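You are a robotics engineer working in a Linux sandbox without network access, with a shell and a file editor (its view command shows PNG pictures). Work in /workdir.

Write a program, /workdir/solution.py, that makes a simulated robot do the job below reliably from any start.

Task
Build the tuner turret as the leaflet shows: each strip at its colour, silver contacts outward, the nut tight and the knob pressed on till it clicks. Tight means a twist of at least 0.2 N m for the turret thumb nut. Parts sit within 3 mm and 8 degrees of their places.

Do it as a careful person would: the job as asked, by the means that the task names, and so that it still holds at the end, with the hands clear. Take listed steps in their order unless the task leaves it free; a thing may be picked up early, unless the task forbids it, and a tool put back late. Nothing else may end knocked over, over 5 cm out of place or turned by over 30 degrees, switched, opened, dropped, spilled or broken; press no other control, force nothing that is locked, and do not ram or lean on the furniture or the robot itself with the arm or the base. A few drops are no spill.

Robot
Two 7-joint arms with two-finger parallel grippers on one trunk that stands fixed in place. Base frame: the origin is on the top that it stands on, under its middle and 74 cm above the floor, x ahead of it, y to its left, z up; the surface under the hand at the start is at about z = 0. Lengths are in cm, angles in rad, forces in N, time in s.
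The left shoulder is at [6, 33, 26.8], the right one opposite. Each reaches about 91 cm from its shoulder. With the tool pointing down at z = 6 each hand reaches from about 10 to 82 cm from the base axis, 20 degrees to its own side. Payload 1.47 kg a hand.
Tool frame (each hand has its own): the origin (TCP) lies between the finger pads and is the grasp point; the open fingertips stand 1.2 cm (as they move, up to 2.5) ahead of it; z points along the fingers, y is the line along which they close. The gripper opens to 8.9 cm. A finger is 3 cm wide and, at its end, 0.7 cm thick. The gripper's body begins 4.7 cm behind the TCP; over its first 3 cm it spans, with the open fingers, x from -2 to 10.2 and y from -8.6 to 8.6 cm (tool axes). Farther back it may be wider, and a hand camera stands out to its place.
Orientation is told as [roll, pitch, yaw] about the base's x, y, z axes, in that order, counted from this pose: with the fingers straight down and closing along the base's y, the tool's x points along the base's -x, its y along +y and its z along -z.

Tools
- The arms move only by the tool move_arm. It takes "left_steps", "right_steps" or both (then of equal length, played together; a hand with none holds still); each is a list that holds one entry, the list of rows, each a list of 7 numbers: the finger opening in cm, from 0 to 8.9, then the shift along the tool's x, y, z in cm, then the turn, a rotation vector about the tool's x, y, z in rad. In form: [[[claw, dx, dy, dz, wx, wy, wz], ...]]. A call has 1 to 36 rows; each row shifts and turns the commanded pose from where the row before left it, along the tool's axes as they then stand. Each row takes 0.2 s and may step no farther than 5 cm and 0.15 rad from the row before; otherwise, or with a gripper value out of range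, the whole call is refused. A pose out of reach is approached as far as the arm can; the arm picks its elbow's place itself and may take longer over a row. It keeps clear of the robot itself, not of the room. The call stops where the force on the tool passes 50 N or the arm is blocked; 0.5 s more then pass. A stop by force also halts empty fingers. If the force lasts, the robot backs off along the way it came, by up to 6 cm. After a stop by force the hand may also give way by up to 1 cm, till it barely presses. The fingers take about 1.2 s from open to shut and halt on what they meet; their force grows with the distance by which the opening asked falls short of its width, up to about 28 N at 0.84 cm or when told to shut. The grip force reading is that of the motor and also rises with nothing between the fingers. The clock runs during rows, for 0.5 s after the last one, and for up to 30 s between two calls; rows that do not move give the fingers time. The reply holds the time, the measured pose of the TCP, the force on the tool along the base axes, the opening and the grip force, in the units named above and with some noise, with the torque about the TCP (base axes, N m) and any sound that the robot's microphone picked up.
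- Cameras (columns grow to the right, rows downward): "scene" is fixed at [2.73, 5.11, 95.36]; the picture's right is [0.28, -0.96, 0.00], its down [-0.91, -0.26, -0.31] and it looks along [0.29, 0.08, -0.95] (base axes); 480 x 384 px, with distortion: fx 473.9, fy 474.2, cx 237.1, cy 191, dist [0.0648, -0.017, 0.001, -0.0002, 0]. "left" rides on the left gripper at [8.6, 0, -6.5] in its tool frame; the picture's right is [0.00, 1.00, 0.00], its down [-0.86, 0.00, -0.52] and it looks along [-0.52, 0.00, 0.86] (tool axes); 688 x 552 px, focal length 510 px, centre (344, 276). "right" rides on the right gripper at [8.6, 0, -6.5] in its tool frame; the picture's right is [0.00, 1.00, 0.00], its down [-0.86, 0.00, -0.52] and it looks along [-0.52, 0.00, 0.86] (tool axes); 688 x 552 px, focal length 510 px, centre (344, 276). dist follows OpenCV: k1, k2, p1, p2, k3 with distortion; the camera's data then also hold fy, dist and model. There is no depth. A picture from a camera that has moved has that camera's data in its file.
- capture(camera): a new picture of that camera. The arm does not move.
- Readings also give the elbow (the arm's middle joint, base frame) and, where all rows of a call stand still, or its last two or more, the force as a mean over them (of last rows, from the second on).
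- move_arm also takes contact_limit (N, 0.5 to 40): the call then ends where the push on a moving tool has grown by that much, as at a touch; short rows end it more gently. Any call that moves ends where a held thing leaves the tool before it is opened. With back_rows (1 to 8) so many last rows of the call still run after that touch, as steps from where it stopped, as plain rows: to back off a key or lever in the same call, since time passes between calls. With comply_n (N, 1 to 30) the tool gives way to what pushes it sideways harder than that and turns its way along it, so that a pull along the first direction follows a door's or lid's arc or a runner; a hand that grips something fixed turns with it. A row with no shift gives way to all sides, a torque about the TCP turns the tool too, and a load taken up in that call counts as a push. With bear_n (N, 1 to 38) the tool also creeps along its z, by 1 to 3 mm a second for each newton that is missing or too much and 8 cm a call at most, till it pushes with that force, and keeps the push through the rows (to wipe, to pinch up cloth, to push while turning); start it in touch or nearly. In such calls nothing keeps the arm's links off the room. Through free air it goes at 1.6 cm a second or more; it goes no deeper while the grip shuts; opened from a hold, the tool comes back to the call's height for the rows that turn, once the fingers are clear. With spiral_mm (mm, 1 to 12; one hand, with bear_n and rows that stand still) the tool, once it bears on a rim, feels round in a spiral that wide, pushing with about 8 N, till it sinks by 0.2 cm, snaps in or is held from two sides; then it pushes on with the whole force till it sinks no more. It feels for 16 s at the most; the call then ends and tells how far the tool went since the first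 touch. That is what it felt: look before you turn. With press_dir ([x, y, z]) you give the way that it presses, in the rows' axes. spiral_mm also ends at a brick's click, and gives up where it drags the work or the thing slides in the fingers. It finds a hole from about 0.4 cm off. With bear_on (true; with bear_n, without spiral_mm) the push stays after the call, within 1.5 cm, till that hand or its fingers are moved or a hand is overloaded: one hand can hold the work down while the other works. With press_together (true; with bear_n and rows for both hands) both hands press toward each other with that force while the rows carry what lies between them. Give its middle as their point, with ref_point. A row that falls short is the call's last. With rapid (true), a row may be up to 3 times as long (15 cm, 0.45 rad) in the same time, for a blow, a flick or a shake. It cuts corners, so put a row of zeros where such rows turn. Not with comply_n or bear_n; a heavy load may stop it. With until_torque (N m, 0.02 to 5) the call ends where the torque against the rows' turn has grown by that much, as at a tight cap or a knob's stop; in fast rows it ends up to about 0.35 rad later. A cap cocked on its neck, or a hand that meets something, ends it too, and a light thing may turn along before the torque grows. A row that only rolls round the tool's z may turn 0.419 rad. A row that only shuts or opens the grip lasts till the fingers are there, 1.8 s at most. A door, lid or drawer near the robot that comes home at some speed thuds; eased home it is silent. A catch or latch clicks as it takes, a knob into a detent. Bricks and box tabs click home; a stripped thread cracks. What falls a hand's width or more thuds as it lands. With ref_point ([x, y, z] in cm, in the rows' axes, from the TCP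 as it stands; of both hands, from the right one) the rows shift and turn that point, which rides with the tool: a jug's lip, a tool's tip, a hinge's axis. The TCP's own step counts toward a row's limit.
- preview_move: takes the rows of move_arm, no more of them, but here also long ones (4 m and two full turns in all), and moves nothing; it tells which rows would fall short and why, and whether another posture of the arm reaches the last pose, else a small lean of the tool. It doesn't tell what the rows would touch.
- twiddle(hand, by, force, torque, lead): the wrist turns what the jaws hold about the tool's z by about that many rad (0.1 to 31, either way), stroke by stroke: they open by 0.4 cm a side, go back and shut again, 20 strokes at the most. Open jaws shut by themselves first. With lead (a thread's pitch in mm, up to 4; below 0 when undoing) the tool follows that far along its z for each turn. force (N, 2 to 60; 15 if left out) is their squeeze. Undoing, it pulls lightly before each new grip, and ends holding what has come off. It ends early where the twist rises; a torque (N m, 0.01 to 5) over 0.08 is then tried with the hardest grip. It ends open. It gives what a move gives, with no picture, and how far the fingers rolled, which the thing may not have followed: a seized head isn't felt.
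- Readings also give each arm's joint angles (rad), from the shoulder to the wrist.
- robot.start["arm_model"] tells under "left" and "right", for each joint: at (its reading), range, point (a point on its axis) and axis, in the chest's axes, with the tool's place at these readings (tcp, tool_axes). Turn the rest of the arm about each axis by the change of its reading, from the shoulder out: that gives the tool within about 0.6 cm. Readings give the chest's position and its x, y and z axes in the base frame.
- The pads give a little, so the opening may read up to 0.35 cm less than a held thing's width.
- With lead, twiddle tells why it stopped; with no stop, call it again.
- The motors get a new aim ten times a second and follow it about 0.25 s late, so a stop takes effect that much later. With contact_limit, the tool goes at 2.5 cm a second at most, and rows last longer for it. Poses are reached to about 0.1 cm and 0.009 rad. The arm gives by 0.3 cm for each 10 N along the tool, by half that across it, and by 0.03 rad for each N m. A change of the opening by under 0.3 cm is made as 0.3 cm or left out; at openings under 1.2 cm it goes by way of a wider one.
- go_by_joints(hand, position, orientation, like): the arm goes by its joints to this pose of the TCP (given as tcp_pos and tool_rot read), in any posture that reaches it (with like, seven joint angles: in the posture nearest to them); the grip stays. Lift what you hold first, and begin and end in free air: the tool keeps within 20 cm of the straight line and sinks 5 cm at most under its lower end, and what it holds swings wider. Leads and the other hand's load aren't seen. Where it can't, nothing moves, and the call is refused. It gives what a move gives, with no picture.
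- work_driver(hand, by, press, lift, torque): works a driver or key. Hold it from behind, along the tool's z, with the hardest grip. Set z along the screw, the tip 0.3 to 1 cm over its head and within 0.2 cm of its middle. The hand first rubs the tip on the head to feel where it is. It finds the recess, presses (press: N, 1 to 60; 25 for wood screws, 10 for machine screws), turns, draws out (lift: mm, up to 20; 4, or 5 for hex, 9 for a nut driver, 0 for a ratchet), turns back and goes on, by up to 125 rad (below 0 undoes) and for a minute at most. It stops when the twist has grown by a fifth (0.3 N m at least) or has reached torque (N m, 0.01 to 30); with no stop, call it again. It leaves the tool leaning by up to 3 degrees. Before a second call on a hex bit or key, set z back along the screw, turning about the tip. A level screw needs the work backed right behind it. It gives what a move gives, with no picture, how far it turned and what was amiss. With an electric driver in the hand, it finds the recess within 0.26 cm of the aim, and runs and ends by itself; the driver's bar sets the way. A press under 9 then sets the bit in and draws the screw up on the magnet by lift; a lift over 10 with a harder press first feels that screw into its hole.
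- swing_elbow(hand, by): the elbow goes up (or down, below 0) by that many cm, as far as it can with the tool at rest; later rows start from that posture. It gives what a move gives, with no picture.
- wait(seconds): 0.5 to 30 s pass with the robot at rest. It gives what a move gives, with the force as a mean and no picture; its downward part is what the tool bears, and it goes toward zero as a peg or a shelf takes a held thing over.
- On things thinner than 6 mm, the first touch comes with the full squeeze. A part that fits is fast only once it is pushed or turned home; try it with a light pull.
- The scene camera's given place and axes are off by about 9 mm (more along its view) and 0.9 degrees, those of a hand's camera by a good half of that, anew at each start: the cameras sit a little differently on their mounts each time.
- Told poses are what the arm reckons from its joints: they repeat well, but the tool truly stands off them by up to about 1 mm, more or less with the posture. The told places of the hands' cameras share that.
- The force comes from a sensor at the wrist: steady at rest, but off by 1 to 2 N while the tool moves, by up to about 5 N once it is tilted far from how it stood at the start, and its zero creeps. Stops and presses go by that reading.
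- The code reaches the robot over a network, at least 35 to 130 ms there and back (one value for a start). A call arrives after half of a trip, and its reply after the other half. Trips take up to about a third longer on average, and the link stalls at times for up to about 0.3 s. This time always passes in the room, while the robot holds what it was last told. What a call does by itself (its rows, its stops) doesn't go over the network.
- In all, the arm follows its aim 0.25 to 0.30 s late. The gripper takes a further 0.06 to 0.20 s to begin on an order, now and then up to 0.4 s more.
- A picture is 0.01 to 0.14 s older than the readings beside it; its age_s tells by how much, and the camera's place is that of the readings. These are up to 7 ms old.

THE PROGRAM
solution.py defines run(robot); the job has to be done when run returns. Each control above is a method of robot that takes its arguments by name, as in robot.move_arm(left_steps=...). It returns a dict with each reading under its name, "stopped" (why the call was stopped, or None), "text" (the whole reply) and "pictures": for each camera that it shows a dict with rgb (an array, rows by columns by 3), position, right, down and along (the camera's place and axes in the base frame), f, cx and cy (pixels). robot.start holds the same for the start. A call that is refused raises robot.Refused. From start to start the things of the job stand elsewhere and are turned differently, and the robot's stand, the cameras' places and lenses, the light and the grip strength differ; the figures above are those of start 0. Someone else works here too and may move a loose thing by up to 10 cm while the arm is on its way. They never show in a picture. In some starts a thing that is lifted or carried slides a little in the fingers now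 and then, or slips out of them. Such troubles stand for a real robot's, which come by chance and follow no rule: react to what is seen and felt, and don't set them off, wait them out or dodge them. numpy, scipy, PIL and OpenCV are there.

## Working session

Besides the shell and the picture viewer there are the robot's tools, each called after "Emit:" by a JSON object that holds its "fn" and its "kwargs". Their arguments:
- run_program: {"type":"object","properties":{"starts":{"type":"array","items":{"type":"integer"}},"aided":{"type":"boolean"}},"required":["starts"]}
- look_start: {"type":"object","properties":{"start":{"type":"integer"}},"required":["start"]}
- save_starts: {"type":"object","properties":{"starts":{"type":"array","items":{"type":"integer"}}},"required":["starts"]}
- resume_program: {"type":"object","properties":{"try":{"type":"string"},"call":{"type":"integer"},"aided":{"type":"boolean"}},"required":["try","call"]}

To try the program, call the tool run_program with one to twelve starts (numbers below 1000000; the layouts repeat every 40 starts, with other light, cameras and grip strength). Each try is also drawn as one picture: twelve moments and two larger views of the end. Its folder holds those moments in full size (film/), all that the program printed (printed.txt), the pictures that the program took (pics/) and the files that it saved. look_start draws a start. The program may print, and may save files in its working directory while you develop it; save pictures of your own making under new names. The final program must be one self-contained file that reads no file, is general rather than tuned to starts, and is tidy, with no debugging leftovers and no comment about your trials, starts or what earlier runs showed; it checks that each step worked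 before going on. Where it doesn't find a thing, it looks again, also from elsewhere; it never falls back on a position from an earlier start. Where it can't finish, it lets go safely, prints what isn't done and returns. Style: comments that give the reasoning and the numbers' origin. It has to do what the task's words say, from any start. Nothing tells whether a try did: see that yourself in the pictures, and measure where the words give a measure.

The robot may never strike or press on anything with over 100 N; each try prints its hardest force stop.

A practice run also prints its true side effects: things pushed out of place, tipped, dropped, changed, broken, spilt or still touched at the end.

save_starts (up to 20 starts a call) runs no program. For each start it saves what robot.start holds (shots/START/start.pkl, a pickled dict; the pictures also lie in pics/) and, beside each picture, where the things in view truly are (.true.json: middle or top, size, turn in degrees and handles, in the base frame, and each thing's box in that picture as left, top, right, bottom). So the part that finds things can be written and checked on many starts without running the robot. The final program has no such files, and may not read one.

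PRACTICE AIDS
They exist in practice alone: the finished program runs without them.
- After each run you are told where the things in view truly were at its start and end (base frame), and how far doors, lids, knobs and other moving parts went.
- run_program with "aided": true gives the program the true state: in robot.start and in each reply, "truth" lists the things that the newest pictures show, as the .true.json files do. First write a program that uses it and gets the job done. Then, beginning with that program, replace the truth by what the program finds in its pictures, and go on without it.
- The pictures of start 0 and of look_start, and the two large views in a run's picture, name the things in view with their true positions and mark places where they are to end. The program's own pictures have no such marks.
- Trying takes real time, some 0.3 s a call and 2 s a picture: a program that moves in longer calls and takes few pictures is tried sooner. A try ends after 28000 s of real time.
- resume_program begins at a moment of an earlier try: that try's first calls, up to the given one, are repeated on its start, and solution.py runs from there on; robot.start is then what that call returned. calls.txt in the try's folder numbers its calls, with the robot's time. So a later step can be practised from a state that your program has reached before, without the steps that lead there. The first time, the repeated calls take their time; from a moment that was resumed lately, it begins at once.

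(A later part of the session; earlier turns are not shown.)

```bash
cd /workdir && cat src/a_head.py src/b_arm.py
```

```text
from collections import namedtuple
from functools import cached_property
from itertools import chain, islice, product

import cv2
import numpy as np
from scipy.optimize import least_squares, linear_sum_assignment
from scipy.spatial.transform import Rotation

PI = np.pi
UP = np.array([0.0, 0.0, 1.0])
HANDS = ("left", "right")


def turn(axis, angle):
    """Rotation matrices about base axis 0, 1 or 2, for one angle or an array of them."""
    angle = np.asarray(angle, float)
    i, j = (axis + 1) % 3, (axis + 2) % 3
    R = np.zeros(angle.shape + (3, 3))
    R[..., axis, axis] = 1
    R[..., i, i] = R[..., j, j] = np.cos(angle)
    R[..., j, i] = np.sin(angle)
    R[..., i, j] = -np.sin(angle)
    return R


def rotation(vector):
    return cv2.Rodrigues(np.asarray(vector, float))[0]


def rotation_vector(R):
    return Rotation.from_matrix(R).as_rotvec()


def wrap(angle, period=2 * PI):
    return (angle + period / 2) % period - period / 2


def heading(angle):
    return np.array([np.cos(angle), np.sin(angle), 0.0])


def at_height(place, z):
    return np.array([place[0], place[1], z], float)


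def norm(v):
    return np.linalg.norm(v, axis=-1)


TOOL_DOWN = np.diag([-1.0, 1.0, -1.0])      # the tool's axes at roll = pitch = yaw = 0


def tool_axes(yaw, pitch=0.0, roll=0.0):
    """The tool's axes; the camera then rides on the side that faces away from `yaw`."""
    return turn(2, yaw) @ turn(1, pitch) @ turn(0, roll) @ TOOL_DOWN


def tool_angles(R):
    return Rotation.from_matrix(R @ TOOL_DOWN).as_euler("xyz")
# ---------------------------------------------------------------------------------------------
# The arms: kinematics and shape. The lengths are those of robot.start["arm_model"]. Both arms
# are built alike; the left one reads its joints 1, 3, 5 and 7 with the opposite sign.
# ---------------------------------------------------------------------------------------------

SHOULDER = {"left": np.array([6.0, 33.0, 26.8]), "right": np.array([6.0, -33.0, 26.8])}
SIGN = {"left": np.array([-1, 1, -1, 1, -1, 1, -1]), "right": np.ones(7)}
UPPER_ARM = np.array([5.25, 0.0, 29.3])
FOREARM = np.array([-7.75, 0.0, 34.25])
WRIST = np.array([-7.6, 0.0, 24.7])
FLANGE = np.diag([-1.0, -1.0, 1.0])
JOINT_LOW = np.array([-3.054, -2.025, -3.054, -0.052, -3.054, -1.658, -3.054])
JOINT_HIGH = np.array([3.054, 2.059, 3.054, 3.159, 3.054, 3.107, 3.054])


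def link_frames(hand, q):
    """Origins (n, 7, 3) and axes (n, 7, 3, 3) of links 1 to 6 and of the tool, for n postures."""
    q = np.atleast_2d(q)
    axes, R = [], np.eye(3)
    for joint in range(7):
        R = R @ turn(1 if joint % 2 else 2, q[:, joint])
        axes.append(R)
    shoulder = np.broadcast_to(SHOULDER[hand], (len(q), 3))
    elbow = shoulder + axes[2] @ UPPER_ARM
    wrist = elbow + axes[3] @ FOREARM
    axes[6] = axes[6] @ FLANGE
    origins = [shoulder, shoulder, shoulder, elbow, wrist, wrist, wrist + axes[5] @ WRIST]
    return np.stack(origins, 1), np.stack(axes, 1)


def tool_pose(hand, q):
    origins, axes = link_frames(hand, q)
    return origins[0, 6], axes[0, 6]


def postures(hand, place, R, rolls):
    """All postures that reach a tool pose with the last joint at one of the angles `rolls`."""
    R6 = R @ FLANGE @ turn(2, -rolls)
    reach = place - R6 @ WRIST - SHOULDER[hand]
    a, b = norm(UPPER_ARM), norm(FOREARM)
    bend = (norm(reach) ** 2 - a * a - b * b) / (2 * a * b)
    ok = np.abs(bend) < 1
    R6, reach, rolls = R6[ok], reach[ok], rolls[ok]
    q4 = np.arccos(bend[ok]) + np.arctan2(UPPER_ARM[0], UPPER_ARM[2]) - np.arctan2(FOREARM[0], FOREARM[2])
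    # The elbow may swivel round the line from shoulder to wrist. Joint 5's axis has to stand
    # square to joint 6's, which leaves two places on that circle.
    line = turn(1, -q4) @ UPPER_ARM + FOREARM
    line /= norm(line)[:, None]
    u = reach / norm(reach)[:, None]
    across = R6[:, :, 1] - u * (R6[:, :, 1] * u).sum(1, keepdims=True)
    cosine = -line[:, 2] * (R6[:, :, 1] * u).sum(1) / (line[:, 0] * norm(across) + 1e-12)
    across /= norm(across)[:, None] + 1e-12
    ok = np.abs(cosine) < 1
    sine = np.sqrt(np.clip(1 - cosine ** 2, 0, 1))
    found = []
    for side in (1, -1):
        v = cosine[:, None] * across + side * sine[:, None] * np.cross(u, across)
        z = line[:, 2:] * u + line[:, :1] * v
        x = line[:, :1] * u - line[:, 2:] * v
        R4 = np.stack([x, np.cross(z, x), z], 2)
        W = R4.transpose(0, 2, 1) @ R6
        q5, q6 = np.arctan2(-W[:, 0, 1], W[:, 1, 1]), np.arctan2(-W[:, 2, 0], W[:, 2, 2])
        S = R4 @ turn(1, -q4)
        for s in (1, -1):
            found.append(np.stack([np.arctan2(s * S[:, 1, 2], s * S[:, 0, 2]),
                                   s * np.arccos(np.clip(S[:, 2, 2], -1, 1)),
                                   np.arctan2(s * S[:, 2, 1], -s * S[:, 2, 0]), q4, q5, q6, rolls], 1)[ok])
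    q = np.vstack(found)
    return q[((q > JOINT_LOW) & (q < JOINT_HIGH)).all(1)]


def _balls(link, *pieces):
    """Rows of (link, x, y, z, radius) that fill the capsules (start, end, radius) of one link."""
    rows = []
    for start, end, radius in pieces:
        n = int(np.ceil(norm(np.subtract(end, start)) / (0.8 * radius))) + 1
        rows += [(link, *p, radius) for p in np.linspace(start, end, n)]
    return rows


# The links' outlines as balls in each link's own frame, measured in the cameras' pictures.
ARM_BALLS = np.array(
    _balls(0, ((0, 0, -12), (0, 0, 0), 4.9), ((0, -3.7, 0), (0, -7.5, 0), 5.2))
    + _balls(1, ((0, -7.5, 4), (0, -7.5, 11), 5.0), ((0, -3.7, 11.5), (0, 0, 12), 5.2))
    + _balls(2, ((0, 0, 16), (5.25, 0, 29.3), 4.9), ((5.25, 4, 29.3), (5.25, 8, 29.3), 4.8))
    + _balls(3, ((-2.5, 8, 3.2), (-7.75, 7.5, 9.7), 4.6), ((-7.75, 3.7, 10.2), (-7.75, 0, 10.7), 4.7),
             ((-7.75, 0, 14.7), (-7.75, 0, 18.7), 4.5))
    + _balls(4, ((0, 0, -11.5), (0, 0, -11.5), 4.4), ((0, 3.5, -9), (0, 6.5, -5.5), 3.3),
             ((0, 6, -2.7), (0, 6, -2.7), 3.5), ((0, -1, 0), (0, 5, 0), 4.3))
    + _balls(5, ((-3.8, 0, 0), (-7.6, 0, 0), 4.4), ((-7.6, 0, 3.2), (-7.6, 0, 9.5), 4.2)))


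def hand_balls(opening):
    """Rows of (x, y, z, radius) in the tool's frame: housing, knuckles, fingers and camera."""
    w = opening / 2
    rows = [(-3.8, 0, -11, 2.2), (8.9, 0, -6.9, 2.3), (6, 0, -9.7, 1.5)]
    for s in (1, -1):
        rows += [(0, 2 * s, -13, 3.3), (0, 2.6 * s, -9.5, 3.0), (0, s * (w / 2 + 3), -7, 2.3),
                 (0, s * (w + 2.3), -4.3, 2.3), (0, s * (w + 0.7), -1.5, 1.7), (0, s * (w + 0.4), 0.9, 1.6)]
    return np.array(rows)


def arm_balls(hand, q, tool_balls):
    """Centres (n, m, 3), radii (m) and link numbers (m) of the arm with this outline of its tool."""
    balls = np.vstack([ARM_BALLS, np.c_[np.full(len(tool_balls), 6), tool_balls]])
    link = balls[:, 0].astype(int)
    origins, axes = link_frames(hand, q)
    return origins[:, link] + np.einsum("nmij,mj->nmi", axes[:, link], balls[:, 1:4]), balls[:, 4], link
```

```bash
cd /workdir && cat src/e_find.py
```

```text
# ---------------------------------------------------------------------------------------------
# The things of the job and how they are found. Sizes were measured in close pictures.
# ---------------------------------------------------------------------------------------------

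# Channels 2 to 13, as they follow each other clockwise round the drum.
COLOURS = {"red": (190, 45, 45), "orange": (225, 120, 35), "yellow": (225, 195, 45), "green": (45, 140, 65),
           "blue": (40, 85, 190), "purple": (115, 55, 165), "grey": (135, 140, 145), "white": (230, 230, 225),
           "brown": (105, 65, 40), "black": (30, 30, 32), "pink": (230, 130, 175), "teal": (35, 160, 160)}
STRIPS = list(COLOURS)
SLOT_ANGLES = -np.arange(12) * PI / 6       # from the red slot, whose direction is the drum's yaw
DOTS, PATCHES = (2.2, 7.88), (5.6, 1.35)    # radius and height of the drum's two rings of colours
DRUM_TOP, SPINDLE_TOP = 7.85, 16.2
DRUM_BODY = [(4.55, 1.5, 7.6), (0.75, 7.9, 9.7), (0.48, 7.9, 16.3)]
_SECTOR = joined(circle(0.41, DOTS[1], 12, DOTS[0]), rectangle(PATCHES[0], 0, PATCHES[1], 0.805, 1.005, 3),
                 rectangle(3.51, 0, DRUM_TOP, 0.44, 0.64, 2))
DRUM_EDGES = joined(*(placed(_SECTOR, 0, R) for R in turn(2, SLOT_ANGLES)))

# The part of the bench that the arms can work on, as a map with squares of MAP_STEP.
MAP_STEP = 0.2
MAP = grid(64, MAP_STEP)[90:485] + [30, 18, 0]


def hue(rgb):
    """Two numbers for a colour's hue and strength; glare, which adds white, hardly turns them."""
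    rgb = np.asarray(rgb, np.float32)
    red, green, blue = rgb[..., 0], rgb[..., 1], rgb[..., 2]
    return np.stack([red - green, 0.58 * (red + green) - 1.15 * blue], -1) / (rgb.mean(-1, keepdims=True) + 40)


def ring_scores(view, area, ring, yaws):
    """How well a ring of the twelve colours fits at each yaw and each square of a map."""
    radius, z = ring
    pixels = view.pixels(area + z * UP)
    seen = cv2.blur(hue(view.sample(pixels)) * view.shows(pixels)[..., None], (3, 3))
    power = (seen ** 2).sum(-1)
    wanted = hue(list(COLOURS.values()))
    wanted = (wanted - wanted.mean(0)) / np.linalg.norm(wanted - wanted.mean(0))
    step, scores = area[1, 0, 0] - area[0, 0, 0], []
    for yaw in yaws:
        match, total = 0, 0.1
        for colour, angle in zip(wanted, yaw + SLOT_ANGLES):
            shift = tuple(-np.round(radius * heading(angle)[:2] / step).astype(int))
            match, total = match + np.roll(seen @ colour, shift, (0, 1)), total + np.roll(power, shift, (0, 1))
        scores.append(np.maximum(match / np.sqrt(total), 0))
    return np.array(scores, np.float32)


def find_drum(views):
    """The drum's rough place and yaw, or None. Both rings have to agree: the leaflet shows one, too."""
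    yaws, total = np.arange(36) * PI / 18, 0
    for view in views:
        dots, patches = (np.array([cv2.dilate(s, np.ones((7, 7))) for s in ring_scores(view, MAP, ring, yaws)])
                         for ring in (DOTS, PATCHES))
        total = total + (dots * patches) ** 2
    total = np.array([cv2.blur(s, (7, 7)) for s in total])
    k, i, j = np.unravel_index(total.argmax(), total.shape)
    log("drum score", total.max())
    return np.r_[MAP[i, j, :2], yaws[k]] if total.max() > 0.12 else None


def drum_model(drum, view, cover=()):
    centre = at_height(drum, 0)
    points, tangents = placed(DRUM_EDGES, centre, turn(2, drum[2]))
    return points, tangents, ~hidden(points, view.camera()[0], centre, DRUM_BODY + list(cover))


def calibrate(views, drum):
    """Finds how a hand's camera sits, and the drum's exact pose, from views all round the drum."""
    lens, doubt = views[0].lens, np.array([2, 2, 0.2, 0.5, 0.5, 0.5, 0.01, 0.01, 0.01])
    area, sightings = grid(9, 0.1) + at_height(drum, 0), []
    for view in views:
        for ring in (DOTS, PATCHES):
            scores = cv2.GaussianBlur(ring_scores(view, area, ring, [drum[2]])[0], (0, 0), 2)[65:-65, 65:-65]
            if scores.max() > 0.55:
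                peak = scores > scores.max() - 0.05
                sightings.append((view, ring[1], view.pixels(area[65:-65, 65:-65][peak].mean(0) + ring[1] * UP)))

    def centre_misses(numbers):
        lens.mount = numbers[3:]
        misses = [(view.pixels(at_height(numbers, z)) - pixel) / 2 for view, z, pixel in sightings]
        return np.concatenate(misses + [(numbers - np.r_[drum, np.zeros(6)]) / doubt])

    def model(numbers, view):
        lens.mount = numbers[3:]
        return drum_model(numbers, view)

    numbers = least_squares(centre_misses, np.r_[drum, np.zeros(6)], loss="soft_l1").x
    log("coarse calibration", len(sightings), numbers)
    # The centres say little of the yaw; the edges do, once it is within about two degrees.
    numbers[2] = max(drum[2] + np.arange(-8, 9) * 0.02, key=lambda yaw: sum(
        sweep(view, *model(np.r_[numbers[:2], yaw, numbers[3:]], view)[:2], np.zeros((1, 3)))[0] for view in views))
    numbers, support = fit(views, model, numbers, (8, 6, 4, 2.5, 2), doubt)
    lens.mount = numbers[3:]
    log("calibration", numbers.round(3).tolist(), support)
    return numbers[:3], support


def sight_drum(view, drum):
    """The drum's x and y as this one view shows them; they differ from `drum` by the arm's own error."""
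    points, tangents, free = drum_model(drum, view)
    shifts = grid(0.25, 0.05).reshape(-1, 3)
    guess = drum[:2] + shifts[sweep(view, points[free], tangents[free], shifts).argmax(), :2]
    place, support = fit([view], lambda xy, v: drum_model(np.r_[xy, drum[2]], v), guess, (2.5, 2))
    log("drum seen", (place - drum[:2]).round(3), round(support, 2))
    return place if support > 0.25 else drum[:2]


def bench_map(views):
    """Which squares of the map some view shows as bare bench, and which as paper."""
    bare = paper = False
    for view in views:
        pixels = view.pixels(MAP)
        shown, colour = view.shows(pixels), view.sample(pixels)
        bare = bare | (shown & (view.sample(pixels, view.bench) > 0.5))
        paper = paper | (shown & (colour.min(-1) > 75) & (norm(hue(colour)) < 0.2))
    bare = cv2.medianBlur(bare.astype(np.uint8), 3) > 0
    return bare, paper & ~bare


def map_values(image, points):
    index = np.round((points[..., :2] - MAP[0, 0, :2]) / MAP_STEP).astype(int)
    return image[np.clip(index[..., 0], 0, image.shape[0] - 1), np.clip(index[..., 1], 0, image.shape[1] - 1)]


LEAFLET_TOP = 30.0          # they are 26.5 cm tall


def find_leaflets(bare, paper):
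    """The leaflets that stand at the back of the bench, as solids, from their bottom edges."""
    paper, found = paper.copy(), []
    depth, along = np.arange(33, 62, 0.4), np.arange(-70, 70, 0.5)
    for _ in range(2):
        best = 0, None, None
        for yaw in np.arange(-0.6, 0.61, 0.02):
            R = turn(2, yaw)
            edge = np.stack(np.broadcast_arrays(depth[:, None], along[None], 0.0), -1) @ R.T + [0, 10, 0]
            hits = (map_values(bare, edge - 0.5 * R[:, 0]) & map_values(paper, edge + 0.5 * R[:, 0])
                    & ~map_values(bare, edge + 7 * R[:, 0]) & (edge[..., 0] > 32))
            k = hits.sum(1).argmax()
            if hits[k].sum() > best[0]:
                best = hits[k].sum(), yaw, edge[k], hits[k]
        if best[0] < (24 if not found else 8):
            break
        _, yaw, edge, hits = best
        # It may go on wherever the bench behind that line wasn't seen to be bare.
        piece = np.cumsum(map_values(bare, edge + 1.5 * heading(yaw)))
        ends = edge[piece == np.bincount(piece[hits]).argmax()][[0, -1]]
        solid = Solid(ends.mean(0) + 15 * heading(yaw), LEAFLET_TOP, half=(15, norm(ends[1] - ends[0]) / 2 + 1), yaw=yaw,
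                      lean=0.42, gap=1.0)
        if solid.half[1] >= 12:
            found.append(solid)
        paper &= solid.distance(MAP) > 2
    return found


# The strips stand in a block, 3 by 4. In their own frame x points to the contacts and z up.
BLOCK_TOP, BLOCK_HALF, HEAD_TOP = 3.0, (7.0, 7.8), 7.3
SOCKETS = np.array([(x, y, 0.0) for x in (-5, 0, 5) for y in (-6, -2, 2, 6)])


def find_block(views, wall):
    """The block's rough place and yaw (either way round), or None: the one wooden thing on the bench."""
    best = None
    for view in views:
        pixels = view.pixels(MAP + BLOCK_TOP * UP)
        tint, light = view.sample(pixels, view.tint), view.sample(pixels)[..., 1]
        wood = view.shows(pixels) & (tint[..., 0] < -0.14) & (tint[..., 1] > 0.12) & (light > 30) & (MAP[..., 1] < wall - 2)
        wood = cv2.morphologyEx(wood.astype(np.uint8), cv2.MORPH_OPEN, np.ones((3, 3)))
        wood = cv2.morphologyEx(wood, cv2.MORPH_CLOSE, np.ones((7, 7)))
        for contour in cv2.findContours(wood, cv2.RETR_EXTERNAL, cv2.CHAIN_APPROX_SIMPLE)[0]:
            (j, i), sides, angle = cv2.minAreaRect(contour)
            short, long = np.sort(sides) * MAP_STEP
            filled = cv2.contourArea(contour) * MAP_STEP ** 2 / (short * long + 1e-6)
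            misfit = abs(short - 2 * BLOCK_HALF[0]) + abs(long - 2 * BLOCK_HALF[1])
            if filled > 0.8 and misfit < 4 and (best is None or misfit < best[0]):
                best = misfit, view, MAP[0, 0] + np.array([i, j, 0]) * MAP_STEP, -np.radians(angle)
    if best is None:
        return None
    _, view, centre, yaw = best
    return align_block(view, np.r_[centre[:2], yaw], (0, PI / 2))


def block_edges(filled):
    heads = [rectangle(x, y, HEAD_TOP, 0.57, 0.57, 3) for x, y, _ in SOCKETS[filled]]
    return joined(rectangle(0, 0, BLOCK_TOP, *BLOCK_HALF, 14), *heads)


def align_block(view, block, turns=(0,), filled=slice(None)):
    """The pose near `block` at which the block's rim and the strips' heads best meet the picture's edges."""
    edges, best = block_edges(filled), (0, block)
    for reach, step, yaws in ((1.5, 0.15, np.add.outer(turns, np.arange(-3, 4) * 0.02).ravel()),
                              (0.16, 0.04, np.arange(-3, 4) * 0.005)):
        start, shifts, best = best[1], grid(reach, step).reshape(-1, 3), (0, best[1])
        for yaw in yaws:
            scores = sweep(view, *placed(edges, at_height(start, 0), turn(2, start[2] + yaw)), shifts)
            if scores.max() > best[0]:
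                best = scores.max(), start + shifts[scores.argmax()] + [0, 0, yaw]
    log("block score", best[0])
    return best[1]


def head_colours(view, block):
    """The colours of the twelve heads' tops, read round the printed numbers, in even light."""
    R, centre = turn(2, block[2]), at_height(block, 0)
    rim = (SOCKETS[:, None] + rectangle(0, 0, HEAD_TOP, 0.45, 0.45, 7)[0]) @ R.T + centre
    wood = (SOCKETS[:, None] + rectangle(0, 0, BLOCK_TOP, 1.6, 1.5, 7)[0]) @ R.T + centre
    light = np.median(view.sample(view.pixels(wood))[..., 1], 1)
    return np.median(view.sample(view.pixels(rim)), 1) * 100 / np.sqrt(light * np.median(light))[:, None]


def copper(view, block):
    """How much redder than their heads the strips' shafts are on the side that this view shows."""
    R, centre = turn(2, block[2]), at_height(block, 0)
    side = np.sign((view.camera()[0] - centre) @ R[:, 0])
    shafts, heads = ((SOCKETS[:, None] + line((side * x, 0, low), (side * x, 0, high), 12)[0]) @ R.T + centre
                     for x, low, high in ((0.2, 3.2, 4.4), (0.6, 6.3, 7.1)))
    red = [hue(view.sample(view.pixels(points)).mean(1)).sum(-1) for points in (shafts, heads)]
    return side, np.maximum(red[0] - red[1], 0).mean()


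def read_block(views, block):
    """From views of its front or back: the block's yaw toward the contacts, and the socket of each colour."""
    # The back of a strip shows its copper coil, with a redness of about 0.5; the front has about 0.1.
    if sum(side * (redness - 0.3) for side, redness in (copper(view, block) for view in views)) > 0:
        block = block + [0, 0, PI]
    wanted, costs = np.array(list(COLOURS.values()), float), 0
    for view in views:
        seen = head_colours(view, block)
        lightness = np.log(wanted.mean(1) + 30)[:, None] - np.log(seen.mean(1) + 30)
        costs = costs + norm(hue(wanted)[:, None] - hue(seen)) ** 2 + 0.5 * (lightness - lightness.mean()) ** 2
    log("block", block, [np.round(copper(view, block), 2) for view in views], linear_sum_assignment(costs)[1])
    return block, linear_sum_assignment(costs)[1]


class Thing:
    """Something to be fitted. Its place is the middle of its underside."""

    def __init__(self, name, height, radius, width, tips, seat):
        self.name, self.height, self.radius = name, height, radius
        self.width = width      # across it where the fingers take it
        self.tips = tips        # height of the fingertips over its underside
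        self.seat = seat        # height of its underside in the finished turret
        self.place, self.yaw = None, 0.0
        self.misses = []        # where it was looked for in vain


class Strip(Thing):
    def __init__(self, slot):
        super().__init__(STRIPS[slot] + " strip", 6.8, 0.6, 1.2, 5.75, 2.8)
        self.slot = slot


class Part(Thing):
    """A round part: upright cylinders (radius, low, high), and the circles (radius, z) seen from above."""

    def __init__(self, name, body, bore, circles, width, tips, seat):
        super().__init__(name, body[-1][2], body[0][0], width, tips, seat)
        self.body, self.bore, self.circles = body, bore, circles
        self.view = None        # the picture in which it was found


PLATE = Part("retaining plate", [(3.0, 0, 0.2), (1.1, 0.2, 1.4)], 0.43, [(3.0, 0.2), (1.1, 1.4), (0.48, 1.4)], 2.15, 0.45, 9.7)
STAR = Part("detent star", [(2.0, 0, 0.25), (1.0, 0.25, 1.2)], 0.43, [(1.0, 1.2), (0.47, 1.2)], 1.85, 0.45, 11.0)
COLLAR = Part("nylon collar", [(0.8, 0, 1.0)], 0.43, [(0.8, 1.0), (0.44, 1.0)], 1.55, 0.25, 12.2)
NUT = Part("thumb nut", [(1.28, 0.3, 1.3)], 0.4, [(1.27, 1.3), (0.44, 1.3)], 2.6, 0.5, 13.2)
KNOB = Part("knob", [(1.9, 0, 0.2), (1.42, 0.2, 2.0)], 0.0, [(1.9, 0.1), (1.12, 2.0)], 2.9, 0.7, 14.8)
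PARTS = [PLATE, STAR, COLLAR, NUT, KNOB]


def teeth(view, place, ground):
    """How strongly the outline round this place has the star's twelve teeth, and where one points.

    `ground` is a picture in which what lies round the star has the higher values."""
    points = np.array([circle(radius, 0.15, 144)[0] for radius in (1.92, 2.0, 2.08)]) + place
    wave = -np.fft.rfft(view.sample(view.pixels(points), ground).mean(0))[12] / 72
    return abs(wave), -np.angle(wave) / 12


def match_part(view, part, place):
    """Slides the part's outline over the bench near `place`: the best score (up to 1) and where."""
    step, centre = 0.07, at_height(place, 0)
    near, eye = grid(part.radius + 1.2, step) + centre, view.camera()[0]
    slack = 0.22 if part is STAR else 0.06 + norm(eye - centre) / view.focal / 2
    inner, outer, around = (hidden(near, eye, centre, [(r + more, low, high) for r, low, high in part.body])
                            for more in (-slack, slack, slack + 0.45))
    inner &= ~hidden(near, eye, centre, [(part.bore + 0.1, 0, part.height)]) if part.radius > 1 and part.bore else True
    rim = inner & ~hidden(near, eye, centre, [(r - slack - 0.3, low, high) for r, low, high in part.body])
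    pixels = view.pixels(grid(part.radius + 1.9, step) + centre)
    bench = np.where(view.shows(pixels), view.sample(pixels, view.bench), 0.5).astype(np.float32)
    in_rim, in_core, beside = (cv2.matchTemplate(bench, np.float32(mask / max(mask.sum(), 1)), cv2.TM_CCORR)
                               for mask in (rim, inner, around & ~outer))
    scores = beside - in_rim - 2 * in_core * (part is not COLLAR)
    peak = np.argwhere(scores > scores.max() - 0.015).mean(0)
    place = centre[:2] + (peak - (np.array(scores.shape) - 1) / 2) * step
    score, toothed = scores.max(), teeth(view, at_height(place, 0), view.bench)[0]
    if part is STAR:
        score -= 2 * max(0, 0.3 - toothed)
    if part is KNOB:
        score -= 2 * max(0, toothed - 0.12)
    return score, place


def spot_part(view, part):
    """All that looks like this part in a view, as (score, place)."""
    pixels = view.pixels(MAP + 0.5 * UP)
    bench = np.where(view.shows(pixels), view.sample(pixels, view.bench), 0.5).astype(np.float32)
    radius = norm(grid(part.radius + 1.2, MAP_STEP))
    inside = (radius > part.bore) & (radius < part.radius)
    around = (radius > part.radius + 0.4) & (radius < part.radius + 1.2)
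    scores = cv2.filter2D(bench, -1, around / around.sum() - inside / inside.sum())
    peaks = (scores > 0.42) & (scores == cv2.dilate(scores, np.ones((11, 11))))
    return [match_part(view, part, place) for place in MAP[peaks]]


def clutter(view, part, yaw):
    """The share of the ground under the fingers that isn't bare when they take a part at this yaw."""
    ground = grid(2.4, 0.3).reshape(-1, 3)
    ground = ground[np.abs(ground[:, 0]) < 1.9]
    ground[:, 1] += np.sign(ground[:, 1]) * part.width / 2
    ground = ground @ turn(2, yaw).T + part.place
    pixels = view.pixels(ground)
    itself = hidden(ground, view.camera()[0], part.place, [(r + 0.5, low, high) for r, low, high in part.body])
    return np.mean(view.shows(pixels) & ~itself & (view.sample(pixels, view.bench) < 0.5))


def part_model(part, place, R, view):
    """The part's circles with its underside at `place` and its axes at R."""
    points, tangents = joined(*(circle(radius, z, 40) for radius, z in part.circles))
    free = ~hidden(points + 0.12 * UP, (view.camera()[0] - place) @ R, np.zeros(3), part.body)
    return (*placed((points, tangents), place, R), free)


def find_part(view, part, near):
    """A close look at a part on the bench: its place, or None if it isn't within 0.7 cm of `near`."""
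    score, place = match_part(view, part, near)
    place, support = fit([view], lambda xy, v: part_model(part, at_height(xy, 0), np.eye(3), v), place, (4, 2.5, 2))
    log("part", part.name, place, round(score, 2), round(support, 2))
    return at_height(place, 0) if score > 0.55 and support > 0.3 else None


def find_head(view, near, yaw):
    """The place and yaw of an upright strip's head within 0.5 cm of `near`, or None."""
    top = rectangle(0, 0, 0, 0.57, 0.57, 8)
    shifts = grid(0.5, 0.05).reshape(-1, 3)
    # The digits' own edges may distract; the sides of the head and of its shaft hold the fit in place.
    scores = sweep(view, *placed(top, near, turn(2, yaw)), shifts)
    pose, support = fit([view], lambda p, v: (*placed(top, at_height(p, near[2]), turn(2, p[2])), True),
                        np.r_[(near + shifts[scores.argmax()])[:2], yaw], (2.5, 2), np.array([1, 1, 0.02]))
    log("head", pose - np.r_[near[:2], yaw], round(scores.max(), 2), round(support, 2))
    return pose if scores.max() > 0.25 and support > 0.4 else None
```

```bash
cd /workdir && cat src/f_rig.py
```

```text
# ---------------------------------------------------------------------------------------------
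# The robot, with its commanded poses and what is known of the room.
# ---------------------------------------------------------------------------------------------

# An idle arm stands tall with its hand high in front; the left one leans away from the wall.
PARKING = {"left": np.array([-1.57, 0.25, 1.4, 0.7, 0.0, 1.3, 0.0]),
           "right": np.array([-0.1, -0.4, 0.0, 1.3, 0.0, 1.8, 0.0])}
STILL = [0.0] * 6
AWKWARD = 4.0               # the cost of a tight posture or of turning the wrist over; plain moves cost 1 to 3

# A posture in which an arm may arrive at a pose; `choice` tells the caller which of its wishes that is.
Stop = namedtuple("Stop", "cost hand posture pose choice")


class Trouble(Exception):
    """A step didn't work out."""


class Setback(Trouble):
    """A step failed in a way that a new look and a new try may mend."""


def other_hand(hand):
    return HANDS[1 - HANDS.index(hand)]


def toil(start, goal):
    """The cost of going from one posture to others. Turning the wrist over swings the hand wide."""
    return norm((goal - start) * JOINT_WEIGHT) + AWKWARD * (goal[..., 5] * start[5] < 0)


class Rig:
    def __init__(self, robot):
        self.robot, self.now = robot, robot.start
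        self.aim = {hand: self.pose(hand) for hand in HANDS}
        self.claw = {hand: min(8.9, self.opening(hand)) for hand in HANDS}
        self.holds = {}                     # what each hand carries
        self.lens = {hand: Camera() for hand in HANDS}
        self.parked = set()
        self.busy = "left"                  # the hand that travelled last
        self.way_up = UP                    # and the way by which it has to leave the work, for 1 cm up
        self.wall = None
        # Until the leaflet is found, all the room in which it may stand counts as taken.
        self.solids = {"leaflet": Solid((75, 0), LEAFLET_TOP, half=(38, 150), lean=0.4, gap=1.0)}

    def pose(self, hand):
        roll, pitch, yaw = self.now[hand + "_tool_rot"]
        return np.array(self.now[hand + "_tcp_pos"], float), tool_axes(yaw, pitch, roll)

    def joints(self, hand):
        return np.array(self.now[hand + "_joint angles"]) * SIGN[hand]

    def opening(self, hand):
        return self.now[hand + "_opening"]

    def call(self, control, **arguments):
        """Works one of the robot's controls, and notices when a held thing is gone."""
        self.now = getattr(self.robot, control)(**arguments)
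        for hand, hold in list(self.holds.items()):
            if self.opening(hand) < hold.thing.width - 0.5:
                del self.holds[hand]
                self.aim[hand] = self.pose(hand)
                hold.thing.place = at_height(hold.underside(self.pose(hand)), 0)
                raise Setback(f"the {hold.thing.name} slipped out of the fingers")
        return self.now

    def view(self, hand, picture):
        return View(picture, self.pose(hand)[0], self.lens[hand], self.opening(hand))

    def look(self, hand):
        """A picture, taken once the arm has settled so that the pose read belongs to it."""
        self.call("wait", seconds=0.5)
        reply = self.robot.capture(camera=hand)
        keep(self, hand, reply)
        return self.view(hand, reply["pictures"][hand])

    # ----- Straight moves -----

    def rows(self, hand, rows, **options):
        """Plays rows and keeps track of the commanded pose, from which the next rows count."""
        self.parked.discard(hand)
        self.claw[hand] = rows[-1][0]
        reply = self.call("move_arm", **{hand + "_steps": [[[float(v) for v in row] for row in rows]]}, **options)
        place, R = self.aim[hand]
        for row in rows:
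            place, R = place + R @ row[1:4], R @ rotation(row[4:])
        self.aim[hand] = place, R
        if reply["stopped"] or "bear_n" in options or norm(self.pose(hand)[0] - place) > 0.5:
            self.aim[hand] = self.pose(hand)
        return reply

    def glide(self, hand, place, R=None, claw=None, step=3.0, **options):
        """Moves the tool along a straight line, in rows of `step` cm at most."""
        start, axes = self.aim[hand]
        shift = np.asarray(place, float) - start
        spin = np.zeros(3) if R is None else rotation_vector(axes.T @ R)
        count = int(np.clip(np.ceil(max(norm(shift) / step, norm(spin) / 0.12)), 1, 36))
        claw = self.claw[hand] if claw is None else claw
        return self.rows(hand, [[claw, *((axes @ rotation(spin * k / count)).T @ shift / count), *(spin / count)]
                                for k in range(count)], **options)

    def rise(self, hand):
        """Takes the hand up to where it and its load may travel."""
        place, R = self.aim[hand]
        balls = self.tool_balls(hand)
        lift = TRAVEL_FLOOR + 0.6 - (place[2] + balls[:, :3] @ R[2] - balls[:, 3]).min()
        if lift > 2.5:
            self.glide(hand, place + 2 * self.way_up, step=1.0)     # gently while it is between other things
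        if lift > 0.3:
            self.glide(hand, place + lift * self.way_up)
        self.way_up = UP

    def grip(self, hand, claw):
        self.rows(hand, [[claw, *STILL]])
        return self.opening(hand)

    # ----- Ways through free air -----

    def tool_balls(self, hand):
        balls = hand_balls(min(8.9, self.opening(hand)))
        return np.vstack([balls, self.holds[hand].balls()]) if hand in self.holds else balls

    def space(self, hand, claw=None, planning=False):
        """What this arm has to keep clear of; for `planning` the other arm counts as parked."""
        other = other_hand(hand)
        centres, radii, _ = arm_balls(other, PARKING[other] if planning else self.joints(other), self.tool_balls(other))
        return Space(hand, self.tool_balls(hand) if claw is None else hand_balls(claw),
                     np.vstack([np.c_[centres[0], radii], column_balls(other)]), self.wall, list(self.solids.values()))

    def stops(self, hands, choices, claw=None, cost=0.0, roll=0.0):
        """All postures that serve one of the choices; the less room they leave, the more they cost.

        Each choice is a list of tool poses: where to arrive, then where to go on to in straight lines."""
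        found = []
        for hand in hands:
            space = self.space(hand, claw, planning=True)
            found += [Stop(cost + 0.4 * max(0, 3 - spare) + AWKWARD * (spare < 0.7), hand, q, poses[0], choice)
                      for choice, poses in choices.items() for q, spare in zip(*space.options(poses, roll)) if spare >= 0]
        return found

    def travel(self, tiers, claw=None):
        """Takes a hand to the best stop that it can get to, and returns that stop or None.

        `tiers` yields lists of stops; a later one is only worked out if nothing good came before."""
        def effort(stop):
            share = 1.0 if stop.hand in self.holds else 0.6
            return stop.cost + share * toil(self.joints(stop.hand), stop.posture) + (other_hand(stop.hand) not in self.parked)

        stops, tries = [], 10
        for tier in chain(tiers, [None]):
            stops += tier or []
            while stops and tries:
                stop = min(stops, key=effort)
                if tier is not None and stop.cost >= AWKWARD:
                    break
                self.park(other_hand(stop.hand))
                if claw is not None and abs(claw - self.claw[stop.hand]) > 0.01:
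                    self.grip(stop.hand, claw)
                log("travel", stop.hand, round(stop.cost, 1), round(effort(stop), 1), stop.posture)
                self.busy, start = stop.hand, self.joints(stop.hand)
                if self.go(stop.hand, stop.posture, stop.pose):
                    return stop
                tries -= 1
                if self.now["stopped"] or norm(self.joints(stop.hand) - start) < 0.05:
                    stops = [s for s in stops if s.hand != stop.hand or norm(s.posture - stop.posture) > 0.5]
        return None

    def park(self, hand):
        for attempt in range(6):
            if hand in self.parked:
                return
            goal = np.r_[PARKING[hand][:6], np.clip(self.joints(hand)[6], -2.5, 2.5) * (1 - attempt / 5)]
            if self.go(hand, goal, tool_pose(hand, goal)):
                self.parked.add(hand)
        if hand not in self.parked:
            raise Trouble(f"the {hand} arm can't get out of the way")

    def go(self, hand, goal, goal_pose):
        """Goes to a posture, in legs so short that the robot keeps to the planned way."""
        way = self.space(hand).route(self.joints(hand), goal)
        if way is None:
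            log("no route")
            return False
        self.parked.discard(hand)
        legs = [q for a, b in zip(way, way[1:])
                for q in np.linspace(a, b, int(np.abs((b - a) * JOINT_WEIGHT).max() / 0.7) + 2)[1:]]
        for q in legs:
            if not self.leg(hand, q, goal_pose if q is legs[-1] else tool_pose(hand, q)):
                return False
        return True

    def leg(self, hand, q, pose):
        try:
            reply = self.call("go_by_joints", hand=hand, position=pose[0].tolist(),
                              orientation=tool_angles(pose[1]).tolist(), like=(q * SIGN[hand]).tolist())
        except self.robot.Refused as refusal:
            log("refused", hand, self.joints(hand), q, refusal)
            return False
        self.aim[hand] = self.pose(hand) if reply["stopped"] else pose
        log("leg", hand, "off", np.abs(self.joints(hand) - q).max().round(2), pose[0], self.space(hand).margins(self.joints(hand))[0].min().round(1))
        if reply["stopped"] and hand in self.holds:
            self.grip(hand, 0.0)            # shows whether the load is still there
        return not reply["stopped"] and np.abs(self.joints(hand) - q).max() < 0.25
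```

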